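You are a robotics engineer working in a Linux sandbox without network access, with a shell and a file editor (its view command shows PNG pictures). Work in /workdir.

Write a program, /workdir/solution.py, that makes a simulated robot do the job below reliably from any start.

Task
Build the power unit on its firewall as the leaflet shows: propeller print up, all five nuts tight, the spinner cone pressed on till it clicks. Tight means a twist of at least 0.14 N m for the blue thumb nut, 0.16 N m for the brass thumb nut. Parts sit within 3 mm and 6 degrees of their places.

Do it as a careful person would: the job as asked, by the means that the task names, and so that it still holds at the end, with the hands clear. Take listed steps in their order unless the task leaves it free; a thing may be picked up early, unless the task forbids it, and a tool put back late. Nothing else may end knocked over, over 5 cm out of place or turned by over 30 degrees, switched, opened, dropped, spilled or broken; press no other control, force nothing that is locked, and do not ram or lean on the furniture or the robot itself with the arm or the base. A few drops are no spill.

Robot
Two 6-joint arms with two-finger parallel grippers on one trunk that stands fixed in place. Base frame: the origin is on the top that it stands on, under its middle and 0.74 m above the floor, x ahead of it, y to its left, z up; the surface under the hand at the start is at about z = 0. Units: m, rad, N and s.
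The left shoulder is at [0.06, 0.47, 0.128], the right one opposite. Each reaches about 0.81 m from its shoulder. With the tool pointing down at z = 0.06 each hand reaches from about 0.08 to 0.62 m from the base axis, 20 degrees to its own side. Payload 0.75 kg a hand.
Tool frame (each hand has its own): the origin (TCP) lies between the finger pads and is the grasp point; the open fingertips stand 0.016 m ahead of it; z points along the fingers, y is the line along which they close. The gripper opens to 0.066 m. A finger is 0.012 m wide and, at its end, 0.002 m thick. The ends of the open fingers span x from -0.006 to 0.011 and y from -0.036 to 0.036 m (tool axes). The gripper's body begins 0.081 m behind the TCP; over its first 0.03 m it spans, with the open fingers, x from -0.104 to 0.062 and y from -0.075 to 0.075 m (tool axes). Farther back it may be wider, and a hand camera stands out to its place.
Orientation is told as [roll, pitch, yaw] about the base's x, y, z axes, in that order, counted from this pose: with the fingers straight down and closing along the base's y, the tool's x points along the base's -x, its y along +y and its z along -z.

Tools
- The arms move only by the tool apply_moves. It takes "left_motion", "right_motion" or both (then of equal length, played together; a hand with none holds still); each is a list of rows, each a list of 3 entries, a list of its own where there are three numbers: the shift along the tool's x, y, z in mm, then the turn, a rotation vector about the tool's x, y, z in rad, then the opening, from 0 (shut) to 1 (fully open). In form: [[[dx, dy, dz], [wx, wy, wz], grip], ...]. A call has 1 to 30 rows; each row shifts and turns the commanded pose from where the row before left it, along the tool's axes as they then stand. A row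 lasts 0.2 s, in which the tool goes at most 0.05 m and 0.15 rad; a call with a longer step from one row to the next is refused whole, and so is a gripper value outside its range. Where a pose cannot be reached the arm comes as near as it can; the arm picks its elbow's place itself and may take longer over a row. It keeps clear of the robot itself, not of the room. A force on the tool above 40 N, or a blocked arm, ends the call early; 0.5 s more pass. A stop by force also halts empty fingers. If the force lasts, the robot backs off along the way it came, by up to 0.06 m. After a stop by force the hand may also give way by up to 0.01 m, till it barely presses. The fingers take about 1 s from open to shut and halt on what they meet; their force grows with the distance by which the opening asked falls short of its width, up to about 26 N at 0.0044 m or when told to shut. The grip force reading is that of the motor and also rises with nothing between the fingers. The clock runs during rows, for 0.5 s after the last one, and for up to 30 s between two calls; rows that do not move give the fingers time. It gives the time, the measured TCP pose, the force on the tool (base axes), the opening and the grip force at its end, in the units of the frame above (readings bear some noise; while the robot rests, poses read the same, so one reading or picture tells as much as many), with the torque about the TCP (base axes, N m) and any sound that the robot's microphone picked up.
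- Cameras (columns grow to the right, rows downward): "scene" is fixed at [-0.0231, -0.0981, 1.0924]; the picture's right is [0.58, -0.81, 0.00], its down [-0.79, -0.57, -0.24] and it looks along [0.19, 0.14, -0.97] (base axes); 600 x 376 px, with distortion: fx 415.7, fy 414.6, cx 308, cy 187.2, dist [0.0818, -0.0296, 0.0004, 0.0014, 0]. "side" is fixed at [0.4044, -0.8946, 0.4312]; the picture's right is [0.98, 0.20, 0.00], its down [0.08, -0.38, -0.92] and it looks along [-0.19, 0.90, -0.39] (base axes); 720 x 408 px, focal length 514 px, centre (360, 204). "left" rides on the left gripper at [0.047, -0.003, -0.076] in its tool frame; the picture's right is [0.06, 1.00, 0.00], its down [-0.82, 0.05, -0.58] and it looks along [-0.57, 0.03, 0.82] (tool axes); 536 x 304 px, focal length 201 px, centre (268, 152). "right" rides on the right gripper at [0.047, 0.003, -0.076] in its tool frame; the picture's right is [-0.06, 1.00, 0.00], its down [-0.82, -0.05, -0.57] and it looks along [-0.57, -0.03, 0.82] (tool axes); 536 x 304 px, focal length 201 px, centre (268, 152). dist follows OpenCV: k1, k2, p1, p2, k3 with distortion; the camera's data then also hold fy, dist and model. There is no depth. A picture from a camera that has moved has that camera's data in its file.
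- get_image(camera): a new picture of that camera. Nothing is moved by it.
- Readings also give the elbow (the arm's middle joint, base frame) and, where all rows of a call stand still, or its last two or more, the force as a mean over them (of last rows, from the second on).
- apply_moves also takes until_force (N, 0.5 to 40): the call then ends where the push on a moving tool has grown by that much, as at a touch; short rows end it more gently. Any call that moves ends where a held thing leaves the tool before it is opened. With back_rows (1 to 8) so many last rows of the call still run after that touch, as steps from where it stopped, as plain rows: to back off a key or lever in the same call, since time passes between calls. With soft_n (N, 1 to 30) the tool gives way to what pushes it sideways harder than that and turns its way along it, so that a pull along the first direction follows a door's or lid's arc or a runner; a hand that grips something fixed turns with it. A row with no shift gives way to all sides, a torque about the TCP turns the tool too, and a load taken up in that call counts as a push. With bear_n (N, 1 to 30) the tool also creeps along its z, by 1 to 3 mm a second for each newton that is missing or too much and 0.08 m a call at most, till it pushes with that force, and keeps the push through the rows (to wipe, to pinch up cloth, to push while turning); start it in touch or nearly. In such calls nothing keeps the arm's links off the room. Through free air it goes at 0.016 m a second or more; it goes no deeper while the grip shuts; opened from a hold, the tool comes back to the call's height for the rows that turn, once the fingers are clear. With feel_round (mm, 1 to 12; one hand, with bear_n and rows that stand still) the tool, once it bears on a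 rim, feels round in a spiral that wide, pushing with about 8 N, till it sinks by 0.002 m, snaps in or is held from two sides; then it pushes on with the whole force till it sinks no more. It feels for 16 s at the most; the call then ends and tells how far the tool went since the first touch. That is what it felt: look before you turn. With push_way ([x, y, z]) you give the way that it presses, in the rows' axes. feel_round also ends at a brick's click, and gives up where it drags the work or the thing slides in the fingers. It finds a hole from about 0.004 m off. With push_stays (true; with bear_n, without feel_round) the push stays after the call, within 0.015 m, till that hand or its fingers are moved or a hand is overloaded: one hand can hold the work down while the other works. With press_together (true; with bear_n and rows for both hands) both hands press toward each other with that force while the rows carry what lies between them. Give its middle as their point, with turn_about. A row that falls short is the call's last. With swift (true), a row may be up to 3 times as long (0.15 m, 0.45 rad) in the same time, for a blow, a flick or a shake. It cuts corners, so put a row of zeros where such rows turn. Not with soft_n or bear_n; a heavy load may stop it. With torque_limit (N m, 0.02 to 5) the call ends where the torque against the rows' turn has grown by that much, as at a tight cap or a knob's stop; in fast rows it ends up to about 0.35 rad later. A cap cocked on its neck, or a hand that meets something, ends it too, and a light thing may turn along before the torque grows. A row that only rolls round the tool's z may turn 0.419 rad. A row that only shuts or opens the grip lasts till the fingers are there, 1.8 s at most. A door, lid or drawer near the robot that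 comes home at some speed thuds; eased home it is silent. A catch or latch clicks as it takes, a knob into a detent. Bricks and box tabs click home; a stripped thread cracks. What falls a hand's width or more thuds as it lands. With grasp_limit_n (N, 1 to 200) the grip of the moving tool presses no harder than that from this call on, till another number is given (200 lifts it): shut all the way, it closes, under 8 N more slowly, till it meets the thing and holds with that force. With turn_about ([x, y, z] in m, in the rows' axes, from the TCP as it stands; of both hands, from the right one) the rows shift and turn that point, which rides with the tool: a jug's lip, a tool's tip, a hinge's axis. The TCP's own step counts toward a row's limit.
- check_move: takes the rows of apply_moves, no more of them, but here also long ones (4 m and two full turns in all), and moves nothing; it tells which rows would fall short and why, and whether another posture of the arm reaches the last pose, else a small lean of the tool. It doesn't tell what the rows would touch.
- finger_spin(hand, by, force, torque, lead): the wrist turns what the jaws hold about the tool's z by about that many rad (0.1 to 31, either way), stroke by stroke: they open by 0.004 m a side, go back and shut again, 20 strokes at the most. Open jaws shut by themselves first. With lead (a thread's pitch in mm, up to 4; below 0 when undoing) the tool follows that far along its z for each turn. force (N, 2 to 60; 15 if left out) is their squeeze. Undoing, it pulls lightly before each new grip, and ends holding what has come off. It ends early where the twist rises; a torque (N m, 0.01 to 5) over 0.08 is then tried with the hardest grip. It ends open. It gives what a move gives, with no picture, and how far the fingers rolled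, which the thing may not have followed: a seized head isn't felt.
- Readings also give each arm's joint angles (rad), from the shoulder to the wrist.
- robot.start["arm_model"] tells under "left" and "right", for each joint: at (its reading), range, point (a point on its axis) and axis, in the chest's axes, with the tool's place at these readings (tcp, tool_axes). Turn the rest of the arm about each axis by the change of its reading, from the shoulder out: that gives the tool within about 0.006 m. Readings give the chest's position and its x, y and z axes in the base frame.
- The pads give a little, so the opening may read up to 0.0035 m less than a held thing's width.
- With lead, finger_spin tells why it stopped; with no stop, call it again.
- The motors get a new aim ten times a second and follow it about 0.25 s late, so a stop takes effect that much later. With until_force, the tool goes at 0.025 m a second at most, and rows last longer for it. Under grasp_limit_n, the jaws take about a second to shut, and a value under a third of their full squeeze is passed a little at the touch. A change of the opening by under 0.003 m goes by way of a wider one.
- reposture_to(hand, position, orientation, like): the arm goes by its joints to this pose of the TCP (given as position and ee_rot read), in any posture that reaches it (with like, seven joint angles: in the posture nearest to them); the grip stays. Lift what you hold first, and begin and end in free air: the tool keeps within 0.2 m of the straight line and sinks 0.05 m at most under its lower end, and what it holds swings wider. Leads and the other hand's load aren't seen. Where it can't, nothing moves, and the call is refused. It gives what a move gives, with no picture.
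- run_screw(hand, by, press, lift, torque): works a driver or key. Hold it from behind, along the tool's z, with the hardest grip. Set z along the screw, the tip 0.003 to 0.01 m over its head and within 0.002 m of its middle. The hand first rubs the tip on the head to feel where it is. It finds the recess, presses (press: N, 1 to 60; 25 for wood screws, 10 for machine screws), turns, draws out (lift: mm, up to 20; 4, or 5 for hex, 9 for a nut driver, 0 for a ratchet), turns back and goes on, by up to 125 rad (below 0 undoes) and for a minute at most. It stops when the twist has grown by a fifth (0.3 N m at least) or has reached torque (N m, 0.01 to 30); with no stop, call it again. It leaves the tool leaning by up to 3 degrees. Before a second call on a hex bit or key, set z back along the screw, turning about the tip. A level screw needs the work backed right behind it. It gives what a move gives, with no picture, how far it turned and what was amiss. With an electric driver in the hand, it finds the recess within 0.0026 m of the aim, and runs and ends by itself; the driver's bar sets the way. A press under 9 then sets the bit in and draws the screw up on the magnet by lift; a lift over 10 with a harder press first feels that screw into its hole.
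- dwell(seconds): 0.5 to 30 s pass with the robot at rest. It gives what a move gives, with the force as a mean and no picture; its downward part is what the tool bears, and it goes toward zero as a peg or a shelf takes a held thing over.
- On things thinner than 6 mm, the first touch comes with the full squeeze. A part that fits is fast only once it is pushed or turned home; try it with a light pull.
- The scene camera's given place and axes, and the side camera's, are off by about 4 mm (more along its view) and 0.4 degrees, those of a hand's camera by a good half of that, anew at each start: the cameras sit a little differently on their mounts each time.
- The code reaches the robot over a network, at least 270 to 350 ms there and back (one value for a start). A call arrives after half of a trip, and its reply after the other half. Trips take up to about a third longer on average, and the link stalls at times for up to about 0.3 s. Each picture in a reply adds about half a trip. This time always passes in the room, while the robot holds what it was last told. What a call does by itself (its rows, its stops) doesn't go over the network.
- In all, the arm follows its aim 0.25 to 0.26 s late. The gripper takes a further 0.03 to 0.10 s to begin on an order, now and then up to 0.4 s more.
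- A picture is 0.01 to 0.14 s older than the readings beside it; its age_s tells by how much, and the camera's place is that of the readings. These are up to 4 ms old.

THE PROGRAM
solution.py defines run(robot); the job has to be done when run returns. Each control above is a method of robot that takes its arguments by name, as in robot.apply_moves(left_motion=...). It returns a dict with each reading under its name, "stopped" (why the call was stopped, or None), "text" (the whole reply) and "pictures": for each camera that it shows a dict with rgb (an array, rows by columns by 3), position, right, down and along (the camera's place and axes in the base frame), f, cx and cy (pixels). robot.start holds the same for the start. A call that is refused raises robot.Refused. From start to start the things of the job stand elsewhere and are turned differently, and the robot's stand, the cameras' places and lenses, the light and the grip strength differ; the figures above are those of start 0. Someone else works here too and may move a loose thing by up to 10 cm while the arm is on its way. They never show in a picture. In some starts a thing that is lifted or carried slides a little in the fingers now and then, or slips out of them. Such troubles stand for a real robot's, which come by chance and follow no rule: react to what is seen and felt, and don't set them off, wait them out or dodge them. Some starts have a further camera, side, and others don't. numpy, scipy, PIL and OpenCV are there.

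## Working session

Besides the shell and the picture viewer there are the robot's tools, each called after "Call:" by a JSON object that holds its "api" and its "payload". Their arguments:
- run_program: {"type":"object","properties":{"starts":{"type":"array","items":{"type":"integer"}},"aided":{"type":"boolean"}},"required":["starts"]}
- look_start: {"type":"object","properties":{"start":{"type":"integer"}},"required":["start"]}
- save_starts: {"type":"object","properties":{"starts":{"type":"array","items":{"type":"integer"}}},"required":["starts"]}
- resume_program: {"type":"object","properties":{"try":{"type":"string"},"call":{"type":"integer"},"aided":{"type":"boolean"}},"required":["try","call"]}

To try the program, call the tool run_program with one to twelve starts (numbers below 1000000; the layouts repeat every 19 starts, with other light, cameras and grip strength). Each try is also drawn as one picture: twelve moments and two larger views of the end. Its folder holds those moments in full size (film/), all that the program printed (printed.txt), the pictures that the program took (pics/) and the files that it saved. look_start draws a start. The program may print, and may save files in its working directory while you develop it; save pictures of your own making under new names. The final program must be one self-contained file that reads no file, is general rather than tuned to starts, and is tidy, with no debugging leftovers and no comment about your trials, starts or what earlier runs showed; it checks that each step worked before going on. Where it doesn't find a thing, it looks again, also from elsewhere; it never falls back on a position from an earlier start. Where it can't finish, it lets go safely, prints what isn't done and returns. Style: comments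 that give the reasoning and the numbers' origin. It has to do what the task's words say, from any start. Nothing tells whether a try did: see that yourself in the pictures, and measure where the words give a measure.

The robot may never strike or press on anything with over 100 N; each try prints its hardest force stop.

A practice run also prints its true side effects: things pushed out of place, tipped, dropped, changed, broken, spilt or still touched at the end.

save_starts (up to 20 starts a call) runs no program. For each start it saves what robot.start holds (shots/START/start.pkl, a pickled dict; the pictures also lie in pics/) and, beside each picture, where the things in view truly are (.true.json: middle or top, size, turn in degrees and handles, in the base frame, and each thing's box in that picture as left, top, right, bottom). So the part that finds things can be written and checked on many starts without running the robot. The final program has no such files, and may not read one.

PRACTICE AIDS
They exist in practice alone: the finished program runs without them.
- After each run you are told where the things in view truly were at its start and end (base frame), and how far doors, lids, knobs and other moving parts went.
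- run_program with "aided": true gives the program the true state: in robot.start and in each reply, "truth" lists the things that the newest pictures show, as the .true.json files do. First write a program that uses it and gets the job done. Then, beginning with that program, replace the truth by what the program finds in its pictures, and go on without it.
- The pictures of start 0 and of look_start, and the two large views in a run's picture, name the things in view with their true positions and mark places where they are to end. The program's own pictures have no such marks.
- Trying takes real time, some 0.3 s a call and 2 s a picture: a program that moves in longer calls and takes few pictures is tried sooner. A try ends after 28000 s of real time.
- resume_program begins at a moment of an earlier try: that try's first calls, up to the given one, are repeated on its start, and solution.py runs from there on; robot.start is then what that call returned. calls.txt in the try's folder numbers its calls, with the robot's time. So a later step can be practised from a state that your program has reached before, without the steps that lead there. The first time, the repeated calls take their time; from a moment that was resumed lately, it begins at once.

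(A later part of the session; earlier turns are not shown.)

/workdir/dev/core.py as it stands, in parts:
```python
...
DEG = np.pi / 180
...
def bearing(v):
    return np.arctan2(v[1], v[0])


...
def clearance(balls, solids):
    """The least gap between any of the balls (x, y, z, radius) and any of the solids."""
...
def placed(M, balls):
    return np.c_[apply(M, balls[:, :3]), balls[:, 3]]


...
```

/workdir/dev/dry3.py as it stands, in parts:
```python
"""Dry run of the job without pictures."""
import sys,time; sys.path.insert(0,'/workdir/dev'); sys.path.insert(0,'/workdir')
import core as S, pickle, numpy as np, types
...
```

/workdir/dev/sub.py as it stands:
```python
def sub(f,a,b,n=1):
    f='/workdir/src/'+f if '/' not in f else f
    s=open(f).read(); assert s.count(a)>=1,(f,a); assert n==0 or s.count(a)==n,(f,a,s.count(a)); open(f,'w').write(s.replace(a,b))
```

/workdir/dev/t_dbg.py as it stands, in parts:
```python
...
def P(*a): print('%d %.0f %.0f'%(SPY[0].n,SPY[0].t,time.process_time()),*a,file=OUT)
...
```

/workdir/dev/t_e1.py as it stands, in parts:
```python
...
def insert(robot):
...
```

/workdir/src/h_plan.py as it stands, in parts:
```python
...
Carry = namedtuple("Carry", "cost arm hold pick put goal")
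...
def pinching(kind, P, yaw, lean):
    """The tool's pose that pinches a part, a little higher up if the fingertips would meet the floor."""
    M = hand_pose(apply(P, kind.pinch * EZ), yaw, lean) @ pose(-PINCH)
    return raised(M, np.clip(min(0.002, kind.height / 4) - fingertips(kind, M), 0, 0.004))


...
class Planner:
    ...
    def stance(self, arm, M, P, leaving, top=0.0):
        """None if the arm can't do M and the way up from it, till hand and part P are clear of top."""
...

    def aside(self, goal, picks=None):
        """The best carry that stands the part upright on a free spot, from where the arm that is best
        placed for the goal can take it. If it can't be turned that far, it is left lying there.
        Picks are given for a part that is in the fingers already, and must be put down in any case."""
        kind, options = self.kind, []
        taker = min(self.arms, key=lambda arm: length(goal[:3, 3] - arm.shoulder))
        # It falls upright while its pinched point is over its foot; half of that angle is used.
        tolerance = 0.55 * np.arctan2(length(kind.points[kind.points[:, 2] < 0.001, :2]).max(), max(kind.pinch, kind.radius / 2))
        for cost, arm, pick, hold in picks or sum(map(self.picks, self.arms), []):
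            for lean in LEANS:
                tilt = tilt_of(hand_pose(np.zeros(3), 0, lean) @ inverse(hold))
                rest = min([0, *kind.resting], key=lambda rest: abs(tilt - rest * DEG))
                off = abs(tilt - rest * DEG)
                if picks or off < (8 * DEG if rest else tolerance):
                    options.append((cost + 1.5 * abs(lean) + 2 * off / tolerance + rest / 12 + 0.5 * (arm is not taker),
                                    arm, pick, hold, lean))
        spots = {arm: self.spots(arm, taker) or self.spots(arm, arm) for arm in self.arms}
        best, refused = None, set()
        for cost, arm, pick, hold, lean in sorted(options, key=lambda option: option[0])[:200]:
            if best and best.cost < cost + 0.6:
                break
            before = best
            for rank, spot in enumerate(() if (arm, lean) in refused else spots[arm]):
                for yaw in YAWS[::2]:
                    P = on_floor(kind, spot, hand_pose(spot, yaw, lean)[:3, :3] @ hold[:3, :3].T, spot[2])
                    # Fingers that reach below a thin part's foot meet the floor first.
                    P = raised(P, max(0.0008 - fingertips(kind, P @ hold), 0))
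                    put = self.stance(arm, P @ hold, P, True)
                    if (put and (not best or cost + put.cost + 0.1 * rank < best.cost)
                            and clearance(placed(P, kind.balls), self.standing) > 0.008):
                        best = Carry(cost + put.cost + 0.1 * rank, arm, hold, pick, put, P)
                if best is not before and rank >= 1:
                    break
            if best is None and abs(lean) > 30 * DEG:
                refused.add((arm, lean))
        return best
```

```bash
cd /workdir && python3 - <<'EOF'
import sys; sys.path.insert(0,'/workdir/dev')
from sub import sub
sub('h_plan.py','''                                    arm, pick, hold, lean))
''','''                                    arm, pick, hold, lean, rest))
''')
sub('h_plan.py','for cost, arm, pick, hold, lean in sorted(options','for cost, arm, pick, hold, lean, rest in sorted(options')
sub('h_plan.py','''                    if (put and (not best or cost + put.cost + 0.1 * rank < best.cost)
                            and clearance(placed(P, kind.balls), self.standing) > 0.008):
                        best = Carry(cost + put.cost + 0.1 * rank, arm, hold, pick, put, P)
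''','''                    total = cost + put.cost + 0.1 * rank if put else np.inf
                    if total < (best.cost if best else np.inf) and clearance(placed(P, kind.balls), self.standing) > 0.008:
                        total += self.righting(P) if rest else 0
                        best = best if best and best.cost < total else Carry(total, arm, hold, pick, put, P)
''')
sub('h_plan.py','''    def aside(self, goal, picks=None):''','''    def righting(self, P):
        """The cost of taking the part, lying at P, with the hand leaning far towards its top."""
        stances = [self.stance(arm, pinching(self.kind, P, bearing(P[:3, 2]) + yaw, lean * DEG), P, False)
                   for arm in self.arms for yaw, lean in ((np.pi, 37.5), (0, -37.5))]
        return min([6] + [stance.cost / 2 for stance in stances if stance])

    def aside(self, goal, picks=None):''')
sub('h_plan.py','''                if best is not before and rank >= 1:
''','''                if best is not before and rank >= 1 and (not rest or best.cost < cost + 4):
''')
EOF
python3 dev/mk.py dev/t_dbg.py dev/t_job.py; (timeout 280 python3 dev/dry3.py 12 | cut -c1-150 &  timeout 280 python3 dev/dry3.py 5 2>&1 | head -12 | cut -c1-150 > /tmp/o5; wait; cat /tmp/o5)
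```

```text
spacer [-0.173  0.176  0.024] 0 True right 1.3 [-0.173  0.174  0.039] 18 [0.036 0.036 0.061] 18 0
spacer [0.098 0.066 0.025] 0 True left 1.7 [0.097 0.067 0.039] 18 [-0.038  0.038  0.061] 18 0
spacer [-0.116  0.061  0.025] 0 True right 0.0 [-0.115  0.063  0.039] 0 [ 0.039 -0.035  0.061] 0 0
spacer [-0.158 -0.184  0.024] 0 True right 0.1 [-0.157 -0.182  0.039] 0 [-0.036 -0.035  0.061] 0 0
motor [0.086 0.201 0.051] 0 True left 1.9 [0.084 0.201 0.05 ] 24 [-0.001  0.002  0.097] 24 0
blue nut [-0.138  0.394  0.018] 0 True left 1.8 [-0.138  0.393  0.032] 18 [0.036 0.038 0.088] 18 0
blue nut [-0.209  0.327  0.006] 180 False left 11.5 [-0.2    0.327  0.016] 38 [-0.159  0.045  0.031] 52 90
blue nut [-0.15   0.05   0.022] 90 False left 4.0 [-0.14   0.056  0.03 ] 38 [-0.271  0.082  0.017] 53 0
blue nut [-0.275  0.075  0.006] 0 True right 0.7 [-0.272  0.078  0.02 ] 6 [-0.038  0.041  0.088] 6 0
blue nut [0.174 0.407 0.006] 0 False left 0.5 [0.176 0.407 0.02 ] 0 [-0.225  0.047  0.02 ] 0 0
blue nut [-0.225  0.05   0.006] 0 True right 0.0 [-0.224  0.052  0.02 ] 0 [ 0.038 -0.035  0.088] 0 0
blue nut [0.11  0.332 0.018] 0 True left 2.1 [0.108 0.333 0.032] 24 [-0.039 -0.035  0.088] 24 0
backplate [-0.11  -0.15   0.024] 0 True right 0.0 [-0.108 -0.148  0.036] 0 [0.002 0.002 0.117] 0 0
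propeller [ 0.07  -0.259  0.028] 0 True right 0.2 [ 0.07  -0.257  0.04 ] 0 [0.    0.002 0.125] 0 0
washer [-0.11  -0.235  0.024] 0 True right 0.1 [-0.108 -0.233  0.036] 0 [0.001 0.002 0.132] 0 0
brass nut [-0.021 -0.242  0.018] 0 True right 0.0 [-0.019 -0.241  0.032] 0 [0.002 0.002 0.149] 0 0
cone [-0.106 -0.426  0.039] 0 True right 0.7 [-0.105 -0.428  0.04 ] 0 [0.    0.002 0.135] 0 0
The power unit is built.
12 time 1494 calls 644 pics 121 cpu 38 ['space 323', 'motor 384', 'blue  1162', 'backp 1204', 'prope 1247', 'washe 1288', 'brass 1443', 'cone 1490']
Traceback (most recent call last):
  File "/workdir/dev/dry3.py", line 51, in <module>
    S.run(f); print(L,'time %.0f'%f.t,'calls',f.n,'pics',pics[0],'cpu %.0f'%time.process_time(),T)
    ~~~~~^^^
  File "/workdir/dev/core.py", line 2016, in run
    job.build()
    ~~~~~~~~~^^
  File "/workdir/dev/core.py", line 1995, in build
    self.do(step)
    ~~~~~~~^^^^^^
  File "/workdir/dev/dry3.py", line 45, in do
    def do(self,step): _do(self,step); T.append('%s %.0f'%(step.kind.name[:5],f.t))
```

```bash
cd /workdir && ls && cat dev/dry.py && cat dev/dryall.sh && wc -l src/*.py
```

```text
dev
mont.py
pics
runs
shots
solution.py
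src
src_015
start0
v
"""Dry run of the job without pictures."""
import sys,time; sys.path.insert(0,'/workdir/dev'); sys.path.insert(0,'/workdir')
import core as S, pickle, numpy as np, types
sys.modules['solution']=S
import fake
L=int(sys.argv[1]); st,ps=pickle.load(open('v/lay%d.pkl'%L,'rb'))
class F(fake.Fake):
    def __init__(s):
        s.start=st; s.t=0; s.n=0; s.turned=0; s.width=0.01
        s.ch={k:S.Chain(s.start,k) for k in('left','right')}; s.q={k:np.array(s.start[k+'_joint angles'])[S.Chain.MOVING] for k in s.ch}
        s.M={k:s.ch[k].forward(s.q[k]) for k in s.ch}; s.g={k:.066 for k in s.ch}
    def apply_moves(s,**k):
        o=super().apply_moves(**k); s.n+=1
        for side in s.ch:
            if s.g[side]==0: o[side+'_opening']=s.width-0.0015
        if k.get('torque_limit')==0.12:
            s.turned+=1
            if s.turned%9==0: o['stopped']='torque'
        s.slow=len(k.get('left_motion') or k.get('right_motion'))==2 and not k.get('torque_limit')
        return o
f=F(); c=[t['centre'] for t in st['truth'] if 'stand' in t['name']][0]; pics=[0]
def look(self,arm):
    arm.cal.x[6:8]=-np.array(c[:2]); arm.cal.sightings.append(0); pics[0]+=1; f.t+=0.7
    return types.SimpleNamespace(tool=arm.tool,stand=1)
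S.Cell.look=look
def refresh(self,views,near=None):
    global cell; cell=self
    if all(p.pose is None for p in self.parts):
        for p,(n,P) in zip(self.parts,ps): p.pose=P
S.Cell.refresh=refresh
def recognise(kind,xy,views):
    p=min((p for p in cell.parts if p.kind is kind),key=lambda p:S.length(p.middle-xy)); f.width=kind.width
    P=p.pose
    if getattr(p,'moved',0):
        t=S.tilt_of(P); rest=min([0,*kind.resting],key=lambda r:abs(r*S.DEG-t))*S.DEG
        ax=S.unit(np.cross(S.EZ,P[:3,2])); P=S.on_floor(kind,p.middle,S.turn(ax*(rest-t))@P[:3,:3],S.floor_at(P[:3,3]))
    p.moved=1
    return S.Fit(P,10,np.array([.8,.8]))
S.recognise=recognise
S.fit_part=lambda kind,P,*a,**k:S.Fit(P,10,np.array([.8]))
def bear(self,n,way,**o):
    self.glide(S.PINCH,S.apply(self.tool,S.PINCH)-S.EZ*max(way-0.003,0)); self.heard+='snap'; return True
S.Arm.bear=bear; S.Arm.twist=property(lambda s:0.3*f.slow)
_do=S.Job.do; T=[]
def do(self,step): _do(self,step); T.append('%s %.0f'%(step.kind.name[:5],f.t))
S.Job.do=do
S.run(f); print(L,'time %.0f'%f.t,'calls',f.n,'pics',pics[0],'cpu %.0f'%time.process_time(),T)
cd /workdir; seq 0 18 | xargs -P2 -I{} sh -c 'timeout 280 python3 dev/dry.py {} 2>&1 | tail -4 | cut -c1-170'
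    91 src/a_geom.py
    54 src/b_dims.py
   408 src/c_arm.py
   228 src/d_view.py
   154 src/e_room.py
   324 src/f_parts.py
   195 src/g_cell.py
   178 src/h_plan.py
   389 src/i_job.py
  2021 total
```

```bash
cd /workdir && cat src/a_geom.py src/b_dims.py src/c_arm.py
```

```text
from collections import namedtuple
from dataclasses import dataclass, replace
from functools import cached_property

import cv2
import numpy as np

# ------------------------------------------------------------------------------------------------
# Geometry. Poses are 4 x 4 matrices. "World" is the stand's frame at the start: the origin lies on the
# table under the middle of the firewall, with the axes along the board's edges (about the base's).
# ------------------------------------------------------------------------------------------------
MM = 1e-3
DEG = np.pi / 180
EX, EY, EZ = np.eye(3)
DOWN = np.diag([-1.0, 1.0, -1.0])      # the tool's axes with the fingers straight down, yaw 0


def turn(v):
    return cv2.Rodrigues(np.asarray(v, float))[0]


def turn_of(R):
    """The rotation vector of R; exact for tiny angles too, which OpenCV rounds to zero."""
    s = np.array([R[2, 1] - R[1, 2], R[0, 2] - R[2, 0], R[1, 0] - R[0, 1]]) / 2
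    return s if s @ s < 1e-6 and np.trace(R) > 0 else cv2.Rodrigues(R)[0].ravel()


def pose(p=(0, 0, 0), R=np.eye(3)):
    M = np.eye(4)
    M[:3, :3], M[:3, 3] = R, p
    return M


def inverse(M):
    return pose(-M[:3, :3].T @ M[:3, 3], M[:3, :3].T)


def apply(M, points):
    return np.asarray(points) @ M[:3, :3].T + M[:3, 3]


def nudged(M, x):
    """M shifted by x[:3] and turned about its own origin by x[3:], both in world axes."""
    return pose(M[:3, 3] + x[:3], turn(x[3:]) @ M[:3, :3])


def difference(A, B):
    """The x for which nudged(B, x) is A."""
    return np.r_[A[:3, 3] - B[:3, 3], turn_of(A[:3, :3] @ B[:3, :3].T)]


def raised(M, dz):
    return pose(dz * EZ) @ M


def length(v):
    return np.linalg.norm(v, axis=-1)


def unit(v):
    return v / (length(v)[..., None] + 1e-12)


def wrap(a, period=2 * np.pi):
    return (a + period / 2) % period - period / 2


def bearing(v):
    return np.arctan2(v[1], v[0])


def heading(a):
    return np.array([np.cos(a), np.sin(a), 0.0])


def swing(a, b):
    """The shortest rotation vector that takes the direction a to b."""
    c = np.cross(a, b)
    return unit(c) * np.arctan2(length(c), np.dot(a, b))


def hand_pose(p, yaw, lean=0.0):
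    """A tool pose whose camera faces along yaw; lean > 0 points the fingers that way too."""
    return pose(p, turn(yaw * EZ) @ turn(-lean * EY) @ DOWN)


def ring(radius, z, n=24):
    a = np.arange(n) * 2 * np.pi / n
    return np.c_[radius * np.cos(a), radius * np.sin(a), np.full(n, z)]


# ------------------------------------------------------------------------------------------------
# Dimensions (m) of the hand and the kit, measured in calibrated hand-camera pictures.
# ------------------------------------------------------------------------------------------------
OPEN = 0.066
TIP = np.array([0.003, 0, 0.016])            # the middle of the fingers' ends in the tool frame
PINCH = np.array([0.0025, 0, 0.012])         # where they hold a part
WRIST = np.array([0, 0, -0.2])               # where the wrist's three axes meet
BOARD_MIDDLE, BOARD_HALF, BOARD_TOP = np.array([-0.0198, 0.00055]), np.array([0.165, 0.44]), 0.012
WORK_AREA = np.array([[-0.44, -0.63], [0.22, 0.62]])         # the table before the leaflet
GRID = 0.0501                                # the board's ruling, centred on the board
BASE_HALF, BASE_TOP = np.array([0.07, 0.08]), 0.028
PLY_HALF, PLY_TOP = 0.052, 0.034
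STUDS = 0.0372 * np.array([[1, 1], [1, -1], [-1, -1], [-1, 1]])
STUD_TOP, SHAFT_TOP = 0.075, 0.137
# The board's three wooden rests (backplate, washer, propeller) and its four bare pegs.
RESTS, REST_TOP = BOARD_MIDDLE + np.array([[-0.09, -0.15], [-0.09, -0.235], [0.09, -0.26]]), 0.022
PEGS = BOARD_MIDDLE + np.array([[-0.09, y] for y in (0.12, 0.18, 0.24, 0.3)])


def finger_points(width, side):
    """Points on the outline of the finger on the tool's +y (side 1) or -y, at an opening."""
    # Along z: the two x edges, how far the inner face stands back from the tip's, the thickness.
    table = np.array([[-68, -27, 27, 7, 21], [-50, -25, 25, 5.5, 20], [-30, -18, 19, 4, 16],
                      [-15, -13, 15, 2.5, 10.5], [0, -7.5, 11, 1.2, 4.5], [16, -2, 8.5, 0, 1.5]])
    z = np.r_[-68:-20:10, -19:17:5]
    low, high, back, thick = (np.interp(z, table[:, 0], column) for column in table.T[1:])
    return MM * np.vstack([np.c_[x, side * (width / 2 / MM + y), z]
                           for x in (low, (low + high) / 2, high) for y in (back, back + thick)])


def _body_points():
    """Points on the rest of the hand: the box in front, its stalk, the rail, the camera, the motor."""
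    boxes = [(-120, -60, 26, -148, -88), (-60, -35, 14, -135, -108), (-27, 27, 76, -112, -68),
             (30, 63, 9, -100, -70), (-38, 38, 32, -225, -112)]
    points = []
    for x0, x1, y, z0, z1 in boxes:
        grid = np.stack(np.meshgrid(*[np.linspace(a, b, int((b - a) / 22) + 2)
                                      for a, b in ((x0, x1), (-y, y), (z0, z1))]), -1).reshape(-1, 3)
        points.append(grid[((grid == [x0, -y, z0]) | (grid == [x1, y, z1])).any(1)])
    points = np.vstack(points)
    return MM * points[points[:, 2] < np.interp(points[:, 0], [-120, -93], [-110, -87]) + 100 * (points[:, 0] > -90)]


BODY = _body_points()


def floor_at(p):
    """The height of the bare table, board, rest or stand under the points."""
    xy = np.asarray(p)[..., :2]
    return np.select([(abs(xy) < PLY_HALF).all(-1), (abs(xy) < BASE_HALF).all(-1),
                      (length(xy[..., None, :] - RESTS) < 0.006).any(-1),
                      (abs(xy - BOARD_MIDDLE) < BOARD_HALF).all(-1)], [PLY_TOP, BASE_TOP, REST_TOP, BOARD_TOP], 0.0)


# ------------------------------------------------------------------------------------------------
# The arm: kinematics, a calibration that maps readings to true poses, and friction-aware moves.
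# ------------------------------------------------------------------------------------------------
class Trouble(Exception):
    """A step did not work out; it may be tried again."""


class NoWay(Trouble):
    """A move can't be made; the arm hasn't stirred."""


class Hopeless(Exception):
    """The job can't go on."""


def read_pose(reply, side):
    roll, pitch, yaw = reply[side + "_ee_rot"]
    return pose(reply[side + "_position"], turn(yaw * EZ) @ turn(pitch * EY) @ turn(roll * EX) @ DOWN)


def camera_pose(picture):
    u, _, vt = np.linalg.svd(np.array([picture["right"], picture["down"], picture["along"]]).T)
    return pose(picture["position"], u @ vt)


class Chain:
    """The six moving joints as robot.start["arm_model"] tells them, in the base frame."""
    MOVING = [0, 1, 3, 4, 5, 6]

    def __init__(self, start, side):
        model, chest = start["arm_model"][side], np.array(start["chest position"])
        self.at = np.array(model["at"])[self.MOVING]
        self.points = np.array(model["point"])[self.MOVING] + chest
        self.axes = unit(np.array(model["axis"])[self.MOVING])
        self.low, self.high = np.array(model["range"])[self.MOVING].T
        u, _, vt = np.linalg.svd(np.array(model["tool_axes"]).T)
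        self.tool = pose(model["tcp"] + chest, u @ vt)

    def links(self, q):
        """The tool's pose, and a point on each joint's axis with its direction."""
        R, t = np.eye(3), np.zeros(3)
        points, axes = np.empty((6, 3)), np.empty((6, 3))
        for j in range(6):
            points[j], axes[j] = R @ self.points[j] + t, R @ self.axes[j]
            R = R @ turn(self.axes[j] * (q[j] - self.at[j]))
            t = points[j] - R @ self.points[j]
        return pose(t, R) @ self.tool, points, axes

    def forward(self, q):
        return self.links(q)[0]

    def jacobian(self, q):
        """The tool's pose, and its shift and turn per radian of each joint."""
        F, points, axes = self.links(q)
        return F, np.vstack([np.cross(axes, F[:3, 3] - points).T, axes.T])

    def solve(self, M, q):
        """Joint angles for the pose M, by Newton steps from q; None if there are none."""
        for _ in range(25):
            F, J = self.jacobian(q)
            error = difference(M, F)
            if abs(error).max() < 2e-6:
                return q
            step = J.T @ np.linalg.solve(J @ J.T + 1e-7 * np.eye(6), error)
            q = q + step * min(1, 0.4 / abs(step).max())
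        return None


class Calibration:
    """Where the hand and its camera truly are for given joint readings.

    The unknowns: six joint offsets, the arm's foot in the world (shift, turn), the camera on its
    mount (shift, turn) and the sag of shoulder and elbow per metre of lever. Every picture of the
    board adds to a least-squares fit of them, which then predicts the camera within about 0.3 mm.
    """
    SPREAD = np.r_[[0.01, 0.015, 0.015, 0.05, 0.05, 0.06], [0.08, 0.08, 0.004], [0.012, 0.012, 0.1],
                   [0.003, 0.003, 0.005], [0.005] * 3, [0.01] * 2]
    UNEXPLAINED = np.diag(np.r_[[0.2 * MM] * 3, [0.025 * DEG] * 3] ** 2)

    def __init__(self, chain, mount, stand):
        self.chain, self.mount, self.sightings = chain, mount, []
        self.prior = np.r_[np.zeros(6), -stand[:2], np.zeros(12)]
        self.x, self.cov = self.prior.copy(), np.diag(self.SPREAD ** 2)

    def foot(self):
        """Takes this arm's base frame to the world."""
        p = self.chain.points[1]
        return pose(p + self.x[6:9], turn(self.x[9:12])) @ pose(-p)

    def eye(self):
        """The camera in the tool frame."""
        return self.mount @ pose(self.x[12:15], turn(self.x[15:18]))

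    def levers(self, q):
        """How far the wrist stands out from the shoulder and from the elbow."""
        _, points, axes = self.chain.links(q)
        return np.cross(points[5] - points[1:3], -EZ) @ axes[1]

    def offsets(self, q):
        return self.x[:6] + np.r_[0, self.x[18:] * self.levers(q), 0, 0, 0]

    def tool(self, q):
        return self.foot() @ self.chain.forward(q + self.offsets(q))

    def joints(self, M, q):
        """The readings at which the tool truly has the pose M, or None."""
        true = self.chain.solve(inverse(self.foot()) @ M, q + self.x[:6])
        return None if true is None else true - self.offsets(true - self.x[:6])

    def camera(self, q):
        """The camera's pose and its derivative by the unknowns."""
        foot = self.foot()
        M, points, axes = self.chain.links(q + self.offsets(q))
        C = foot @ M @ self.eye()
        points, axes = apply(foot, points), axes @ foot[:3, :3].T
        J = np.zeros((6, 20))
        J[:3, :6], J[3:, :6] = np.cross(axes, C[:3, 3] - points).T, axes.T
        J[:3, 6:9], J[3:, 9:12] = np.eye(3), np.eye(3)
        J[:3, 9:12] = np.cross(np.eye(3), C[:3, 3] - points[1]).T
        J[:3, 12:15], J[3:, 15:18] = C[:3, :3], C[:3, :3]
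        J[:, 18:] = J[:, 1:3] * self.levers(q)
        return C, J

    def predict(self, q):
        C, J = self.camera(q)
        return C, J @ self.cov @ J.T + self.UNEXPLAINED

    def add(self, q, C, information, slope):
        """Takes in one picture: the curvature and slope of its misfit at the camera pose C."""
        soften = np.linalg.inv(np.eye(6) + information @ self.UNEXPLAINED)
        self.sightings.append((q, C, soften @ information, soften @ slope))
        for _ in range(3 if len(self.sightings) < 8 else 1):
            H, g = np.diag(self.SPREAD ** -2), (self.x - self.prior) / self.SPREAD ** 2
            for q, C, information, slope in self.sightings[:20] + self.sightings[20:][-20:]:
                predicted, J = self.camera(q)
                error = difference(predicted, C)
                weight = 1 / (1 + error @ information @ error / 60) if len(self.sightings) > 4 else 1
                H += weight * J.T @ information @ J
                g += weight * J.T @ (information @ error + slope)
            self.x, self.cov = self.x - np.linalg.solve(H, g), np.linalg.inv(H)


# The force reading shows a push from outside in full, but only about this share of the joints' friction.
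SHOWN = 0.35


class Servo:
    """Keeps track of the robot's commanded pose, which it never tells, and of the joints' friction.

    Each joint is a spring behind dry friction: it stands still while its command leads it by less
    than a certain band, and trails at the band's edge once it moves. A Kalman filter estimates the
    command (shift, turn), the 7 mrad steps in which its orientation takes effect, the share by which
    the shoulder's and the elbow's friction exceed their usual value, and the load at the wrist.
    """
    SPRING = np.array([200.0, 85, 160, 100, 55, 15])              # N m / rad
    DRAG = np.array([1.0, 6.4, 7, 0.6, 3.5, 1.5]) * 1e-3          # rad, half the band
    DRAG_PER_METRE = 0.027                                        # the shoulder's grows with its lever
    TORQUE_NOISE = np.array([1.3, 3.5, 2.5, 0.6, 1.3, 2]) * 1e-3  # rad, of a lead reckoned from the torque
    DRAG_NOISE = np.array([0.7, 2, 1.5, 0.7, 1, 1.5]) * 1e-3

    def __init__(self, cal, q):
        self.cal, self.chain = cal, cal.chain
        self.x = np.r_[np.zeros(11), 1.1]         # the robot's own gravity model is about 1.1 N short
        self.cov = np.diag(np.r_[np.zeros(9), 0.15, 0.15, 0.3] ** 2)
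        self.reset(q, 0.006)

    def _doubt(self, which, spread):
        self.cov[which, :], self.cov[:, which] = 0, 0
        self.cov[which, which] = np.diag(spread) ** 2

    def reset(self, q, spread):
        """After a stop or one of the robot's own routines the command is about the measured pose."""
        self.command, self.x[6:9] = self.chain.forward(q), 0
        self._doubt(slice(0, 9), np.repeat([spread, 2.5 * spread, 0.0023], 3))

    def add_load(self, newtons):
        self.x[11] += newtons
        self.cov[11, 11] += (0.15 * newtons) ** 2

    def aim(self, q):
        """The joints' commands, for an arm near q."""
        aim = self.chain.solve(nudged(self.command, np.r_[0, 0, 0, self.x[6:9]]), q)
        return q if aim is None else aim

    def band(self, q):
        """The middle and the half width of each joint's band, and the middle's change per newton."""
        levers = np.r_[0, self.cal.levers(q), 0, 0, 0]
        half = (self.DRAG + np.r_[0, self.DRAG_PER_METRE * levers[1], 0, 0, 0, 0]) * (1 + np.r_[0, self.x[9:11], 0, 0, 0])
        return -self.x[11] * levers / self.SPRING, half, -levers / self.SPRING

    def commanded(self, B):
        """Rows are relative, so an error in the command's turn grows into a shift along the way."""
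        step = difference(B, self.command)
        F = np.eye(12)
        F[:3, 3:6] = np.cross(np.eye(3), step[:3]).T
        self.cov = F @ self.cov @ F.T + np.diag(np.r_[[0.1 * MM] * 3, [2e-4] * 3, 0, 0, 0, 0.01, 0.01, 0.02] ** 2)
        if length(step[3:]) > 1e-6:
            self.x[6:9] = 0
            self._doubt(slice(6, 9), [0.0023] * 3)
        self.command = B

    def observe(self, q, force, torque, moved):
        """Learns from the motors' torque, and from the lag of joints that have just moved freely.
        The force reading stems from the first three joints (as a force at the wrist), the torque
        reading from the other three."""
        _, points, axes = self.chain.links(q)
        by_torque = -np.r_[(axes[:3] * np.cross(points[4] - points[:3], force)).sum(1), axes[3:] @ torque] / self.SPRING
        lead, (middle, half, per_newton) = self.aim(q) - q, self.band(q)
        K = np.linalg.pinv(self.chain.jacobian(q + lead)[1], 1e-3)
        H = np.c_[K, K[:, 3:], np.zeros((6, 3))]
        G = H.copy()
        G[1, 9], G[2, 10], G[:, 11] = -moved[1] * half[1], -moved[2] * half[2], -per_newton
        used = np.r_[np.ones(6), moved] != 0
        H, error = np.vstack([H, G])[used], np.r_[by_torque - lead, middle + moved * half - lead][used]
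        noise = np.r_[self.TORQUE_NOISE, self.DRAG_NOISE][used] ** 2
        noise *= np.maximum(1, error ** 2 / (np.diag(H @ self.cov @ H.T) + noise) / 6)    # distrust outliers
        gain = self.cov @ H.T @ np.linalg.inv(H @ self.cov @ H.T + np.diag(noise))
        self.x += gain @ error
        self.cov -= gain @ H @ self.cov
        self.command, self.x[:6] = nudged(self.command, self.x[:6]), 0


class Arm:
    """One arm with its gripper and camera. All poses taken and given are true world poses."""

    def __init__(self, robot, side, stand):
        self.robot, self.side = robot, side
        self.chain = Chain(robot.start, side)
        mount = inverse(read_pose(robot.start, side)) @ camera_pose(robot.start["pictures"][side])
        self.cal = Calibration(self.chain, mount, stand)
        self.span = length(np.diff(self.chain.points[[1, 2, 4]], axis=0)).sum()
        self.grip, self.heard = 1.0, ""
        self.keep_out = np.zeros((0, 8))          # the robot's own solids
        self.note(robot.start)
        self.servo = Servo(self.cal, self.q)

    def note(self, reply):
        """Takes in a reply's readings. The pose reads finer than the joint angles do."""
        q = np.array(reply[self.side + "_joint angles"])[Chain.MOVING]
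        fine = self.chain.solve(read_pose(reply, self.side), q)
        self.q = q if fine is None or abs(fine - q).max() > 0.03 else fine
        self.opening, self.reply = reply[self.side + "_opening"], reply
        self.force = np.array(reply.get(self.side + "_mean force", reply[self.side + "_force"]))
        self.torque = np.array(reply[self.side + "_torque"])
        self.heard += str(reply.get("heard", ""))

    @property
    def tool(self):
        return self.cal.tool(self.q)

    @property
    def rolled(self):
        """The last joint's angle, counted about the tool's z."""
        return self.q[5] * np.sign(self.chain.axes[5] @ self.chain.tool[:3, 2])

    @property
    def twist(self):
        """The torque with which the hand turns something clockwise."""
        return -self.torque @ read_pose(self.reply, self.side)[:3, 2]

    @property
    def shoulder(self):
        return apply(self.cal.foot(), self.chain.points[1])

    def joints(self, M, q=None):
        """Joint readings near q for the true pose M, or None if it is out of reach."""
        if not 0.17 < length(apply(M, WRIST) - self.shoulder) < self.span:
            return None
        if q is None:
            out, sign = bearing(apply(M, WRIST) - self.shoulder), self.chain.axes[0, 2]
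            q = np.array([sign * out, 0.2, 1.5, 0, 1.4, wrap(yaw_of(M) - out) * -sign])
        q = self.cal.joints(M, q)
        # The elbow is straight at 0.2 rad and the wrist at 0; the arm is unsteady near either.
        fits = q is not None and q[2] > 0.34 and q[4] > 0.3 and abs(q[3]) < 1.7
        return q if fits and (q > self.chain.low + 0.04).all() and (q < self.chain.high - 0.04).all() else None

    def send(self, commands, moved=None, **options):
        """Plays commanded poses, a row each or more where a step is too long for one. moved(q) tells
        which way each joint is known to have run freely. A stop is trouble, unless one of the
        robot's options may have asked for it: then the result is False."""
        rows, A = [], self.servo.command
        for B in commands:
            shift, spin = B[:3, 3] - A[:3, 3], turn_of(A[:3, :3].T @ B[:3, :3])
            rolls = length(shift) + length(spin[:2]) < 1e-8
            n = int(max(length(shift) / 0.049, length(spin) / (0.415 if rolls else 0.148))) + 1
            for i in range(n):
                row = np.r_[shift @ A[:3, :3] @ turn(spin * i / n) / MM, spin] / n
                rows.append([row[:3].round(5).tolist(), row[3:].round(8).tolist(), self.grip])
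            A = B
        for i in range(0, len(rows), 30):
            try:
                self.note(self.robot.apply_moves(**{self.side + "_motion": rows[i:i + 30]}, **options))
                stopped = self.reply["stopped"] or "out of reach" in self.reply["text"] and "out of reach"
            except self.robot.Refused as refusal:
                stopped = str(refusal)
            if stopped and "meet the robot" in self.reply["text"]:
                self.keep_out[:, 7] += 0.004      # so that the next plan keeps farther off
            if "bear_n" in options:
                self.servo.reset(self.q, 0.006)
                self.servo.observe(self.q, SHOWN * self.force, SHOWN * self.torque, np.zeros(6))
                return not stopped
            if stopped:
                self.servo.reset(self.q, 0.003)
                if not options:
                    raise Trouble(f"{self.side} arm: {stopped}")
                return False
        self.servo.commanded(A)
        if moved:
            self.servo.observe(self.q, self.force, self.torque, moved(self.q))
        return True

    def follow(self, path):
        """Runs along joint angles, one for each row, leading every moving joint by its friction."""
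        start, at, lead, commands = self.q, self.q.copy(), self.servo.aim(self.q) - self.q, []
        way = np.zeros(6)
        for q in path:
            middle, half, _ = self.servo.band(q)
            moving = abs(q - at) > 0.0007
            way, at = np.where(moving, np.sign(q - at), way), np.where(moving, q, at)
            lead = np.where(moving, middle + way * half, np.clip(lead, middle - half, middle + half))
            commands.append(self.chain.forward(q + np.where(way == 0, (lead + middle) / 2, lead)))
        tail = np.array([start] + list(path))[-5:]
        way *= (tail[-1] - tail[0]) * way > 0.004
        self.send(commands + commands[-1:], lambda q: way * ((q - start) * way > 0.003))

    def through(self, knots, speed=1.0):
        """Runs through the joint angles in knots, as fast as rows may go, and eases into the last."""
        knots = np.array([self.q] + list(knots))
        fine = np.concatenate([np.linspace(a, b, 6)[:-1] for a, b in zip(knots, knots[1:])] + [knots[-1:]])
        poses = [self.chain.forward(q) for q in fine]
        legs = [difference(B, A) for A, B in zip(poses, poses[1:])]
        ends = np.cumsum([0] + [max(length(d[:3]) / 0.042, length(d[3:]) / 0.135, 1e-6) for d in legs])
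        left, stations, step = ends[-1], [], 0.05
        while left > 1e-9:
            stations.insert(0, left)
            left -= min(step, speed, max(left / 2, 0.25))
            step *= 2.2
        self.follow(np.array([np.interp(stations or [0], ends, joint) for joint in fine.T]).T)

    def straight(self, M, q):
        """Joint angles along the straight line from the pose at q to M, or None if it can't be done."""
        A, knots = self.cal.tool(q), []
        step = difference(M, A)
        for t in np.linspace(0, 1, int(length(step[:3]) / 0.025) + 2)[1:]:
            q = self.joints(nudged(A, t * step), q)
            if q is None:
                return None
            knots.append(q)
        return knots

    def line(self, M, speed=1.0):
        knots = self.straight(M, self.q)
        if knots is None:
            raise NoWay(f"the {self.side} arm can't follow a straight line")
        self.through(knots, speed)

    def glide(self, point, target, step=0.004, free=True):
        """Brings a point of the tool frame to a place close by. The commanded orientation stays, so
        that its coarse steps don't upset the joints; the shift is found with the friction model."""
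        T, J = self.chain.jacobian(self.q + self.cal.offsets(self.q))
        foot = self.cal.foot()
        moves = J[:3] + np.cross(J[3:].T, T[:3, :3] @ point).T
        want = apply(inverse(foot), target) - apply(T, point)
        aim, (middle, half, _) = self.servo.aim(self.q), self.servo.band(self.q)
        K = np.linalg.pinv(self.chain.jacobian(aim)[1], 1e-3)[:, :3]
        shift, start = np.zeros(3), self.q
        for _ in range(80):
            lead = aim + K @ shift - start - middle
            dq = np.clip(0, lead - half, lead + half)
            shift += 0.7 * (want - moves @ dq)
        n = int(length(want) / step) + 1
        commands = [pose(shift * min(i + 1, n) / n) @ self.servo.command for i in range(n + 1)]
        self.send(commands, (lambda q: np.sign(dq) * ((q - start) * np.sign(dq) > 0.003)) if free else None)

    def settle(self, point, target, sideways, upward, tries=4):
        """Glides till the point is at the target, within these distances, or the tries are used up."""
        for _ in range(tries):
            off = apply(self.tool, point) - target
            if length(off[:2]) < sideways and abs(off[2]) < upward:
                break
            self.glide(point, target)

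    def bear(self, newtons, way, **options):
        """Sinks straight down, about so far at most, till the hand pushes with this force."""
        down = -self.cal.foot()[2, :3] @ self.servo.command[:3, :3]
        rows = min(int(max(way, 0) / 0.003) + 5, 30)      # it sinks at 0.016 m/s through free air
        return self.send([self.servo.command] * rows, bear_n=newtons, push_way=down.round(4).tolist(), **options)

    def set_grip(self, width):
        """Opens the fingers to a width (0 shuts them) and waits for them; the arm stays."""
        self.grip = float(min(width / OPEN, 1))
        self.send([self.servo.command])

    def roll(self, angle, step=0.41, **options):
        """Turns the last joint alone; a positive angle is clockwise seen from behind the hand."""
        rows = int(abs(angle) / step) + 1
        return self.send([self.servo.command @ pose(R=turn(angle * (i + 1) / rows * EZ)) for i in range(rows)], **options)

    def rest(self):
        """Commands the middle of every joint's band, so that the arm creeps nowhere."""
        self.send([self.chain.forward(self.q + self.servo.band(self.q)[0])])


def yaw_of(M):
    """A tool pose's yaw, once its fingers are swung back to straight down."""
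    return bearing(turn(swing(M[:3, 2], -EZ)) @ -M[:3, 0])
```

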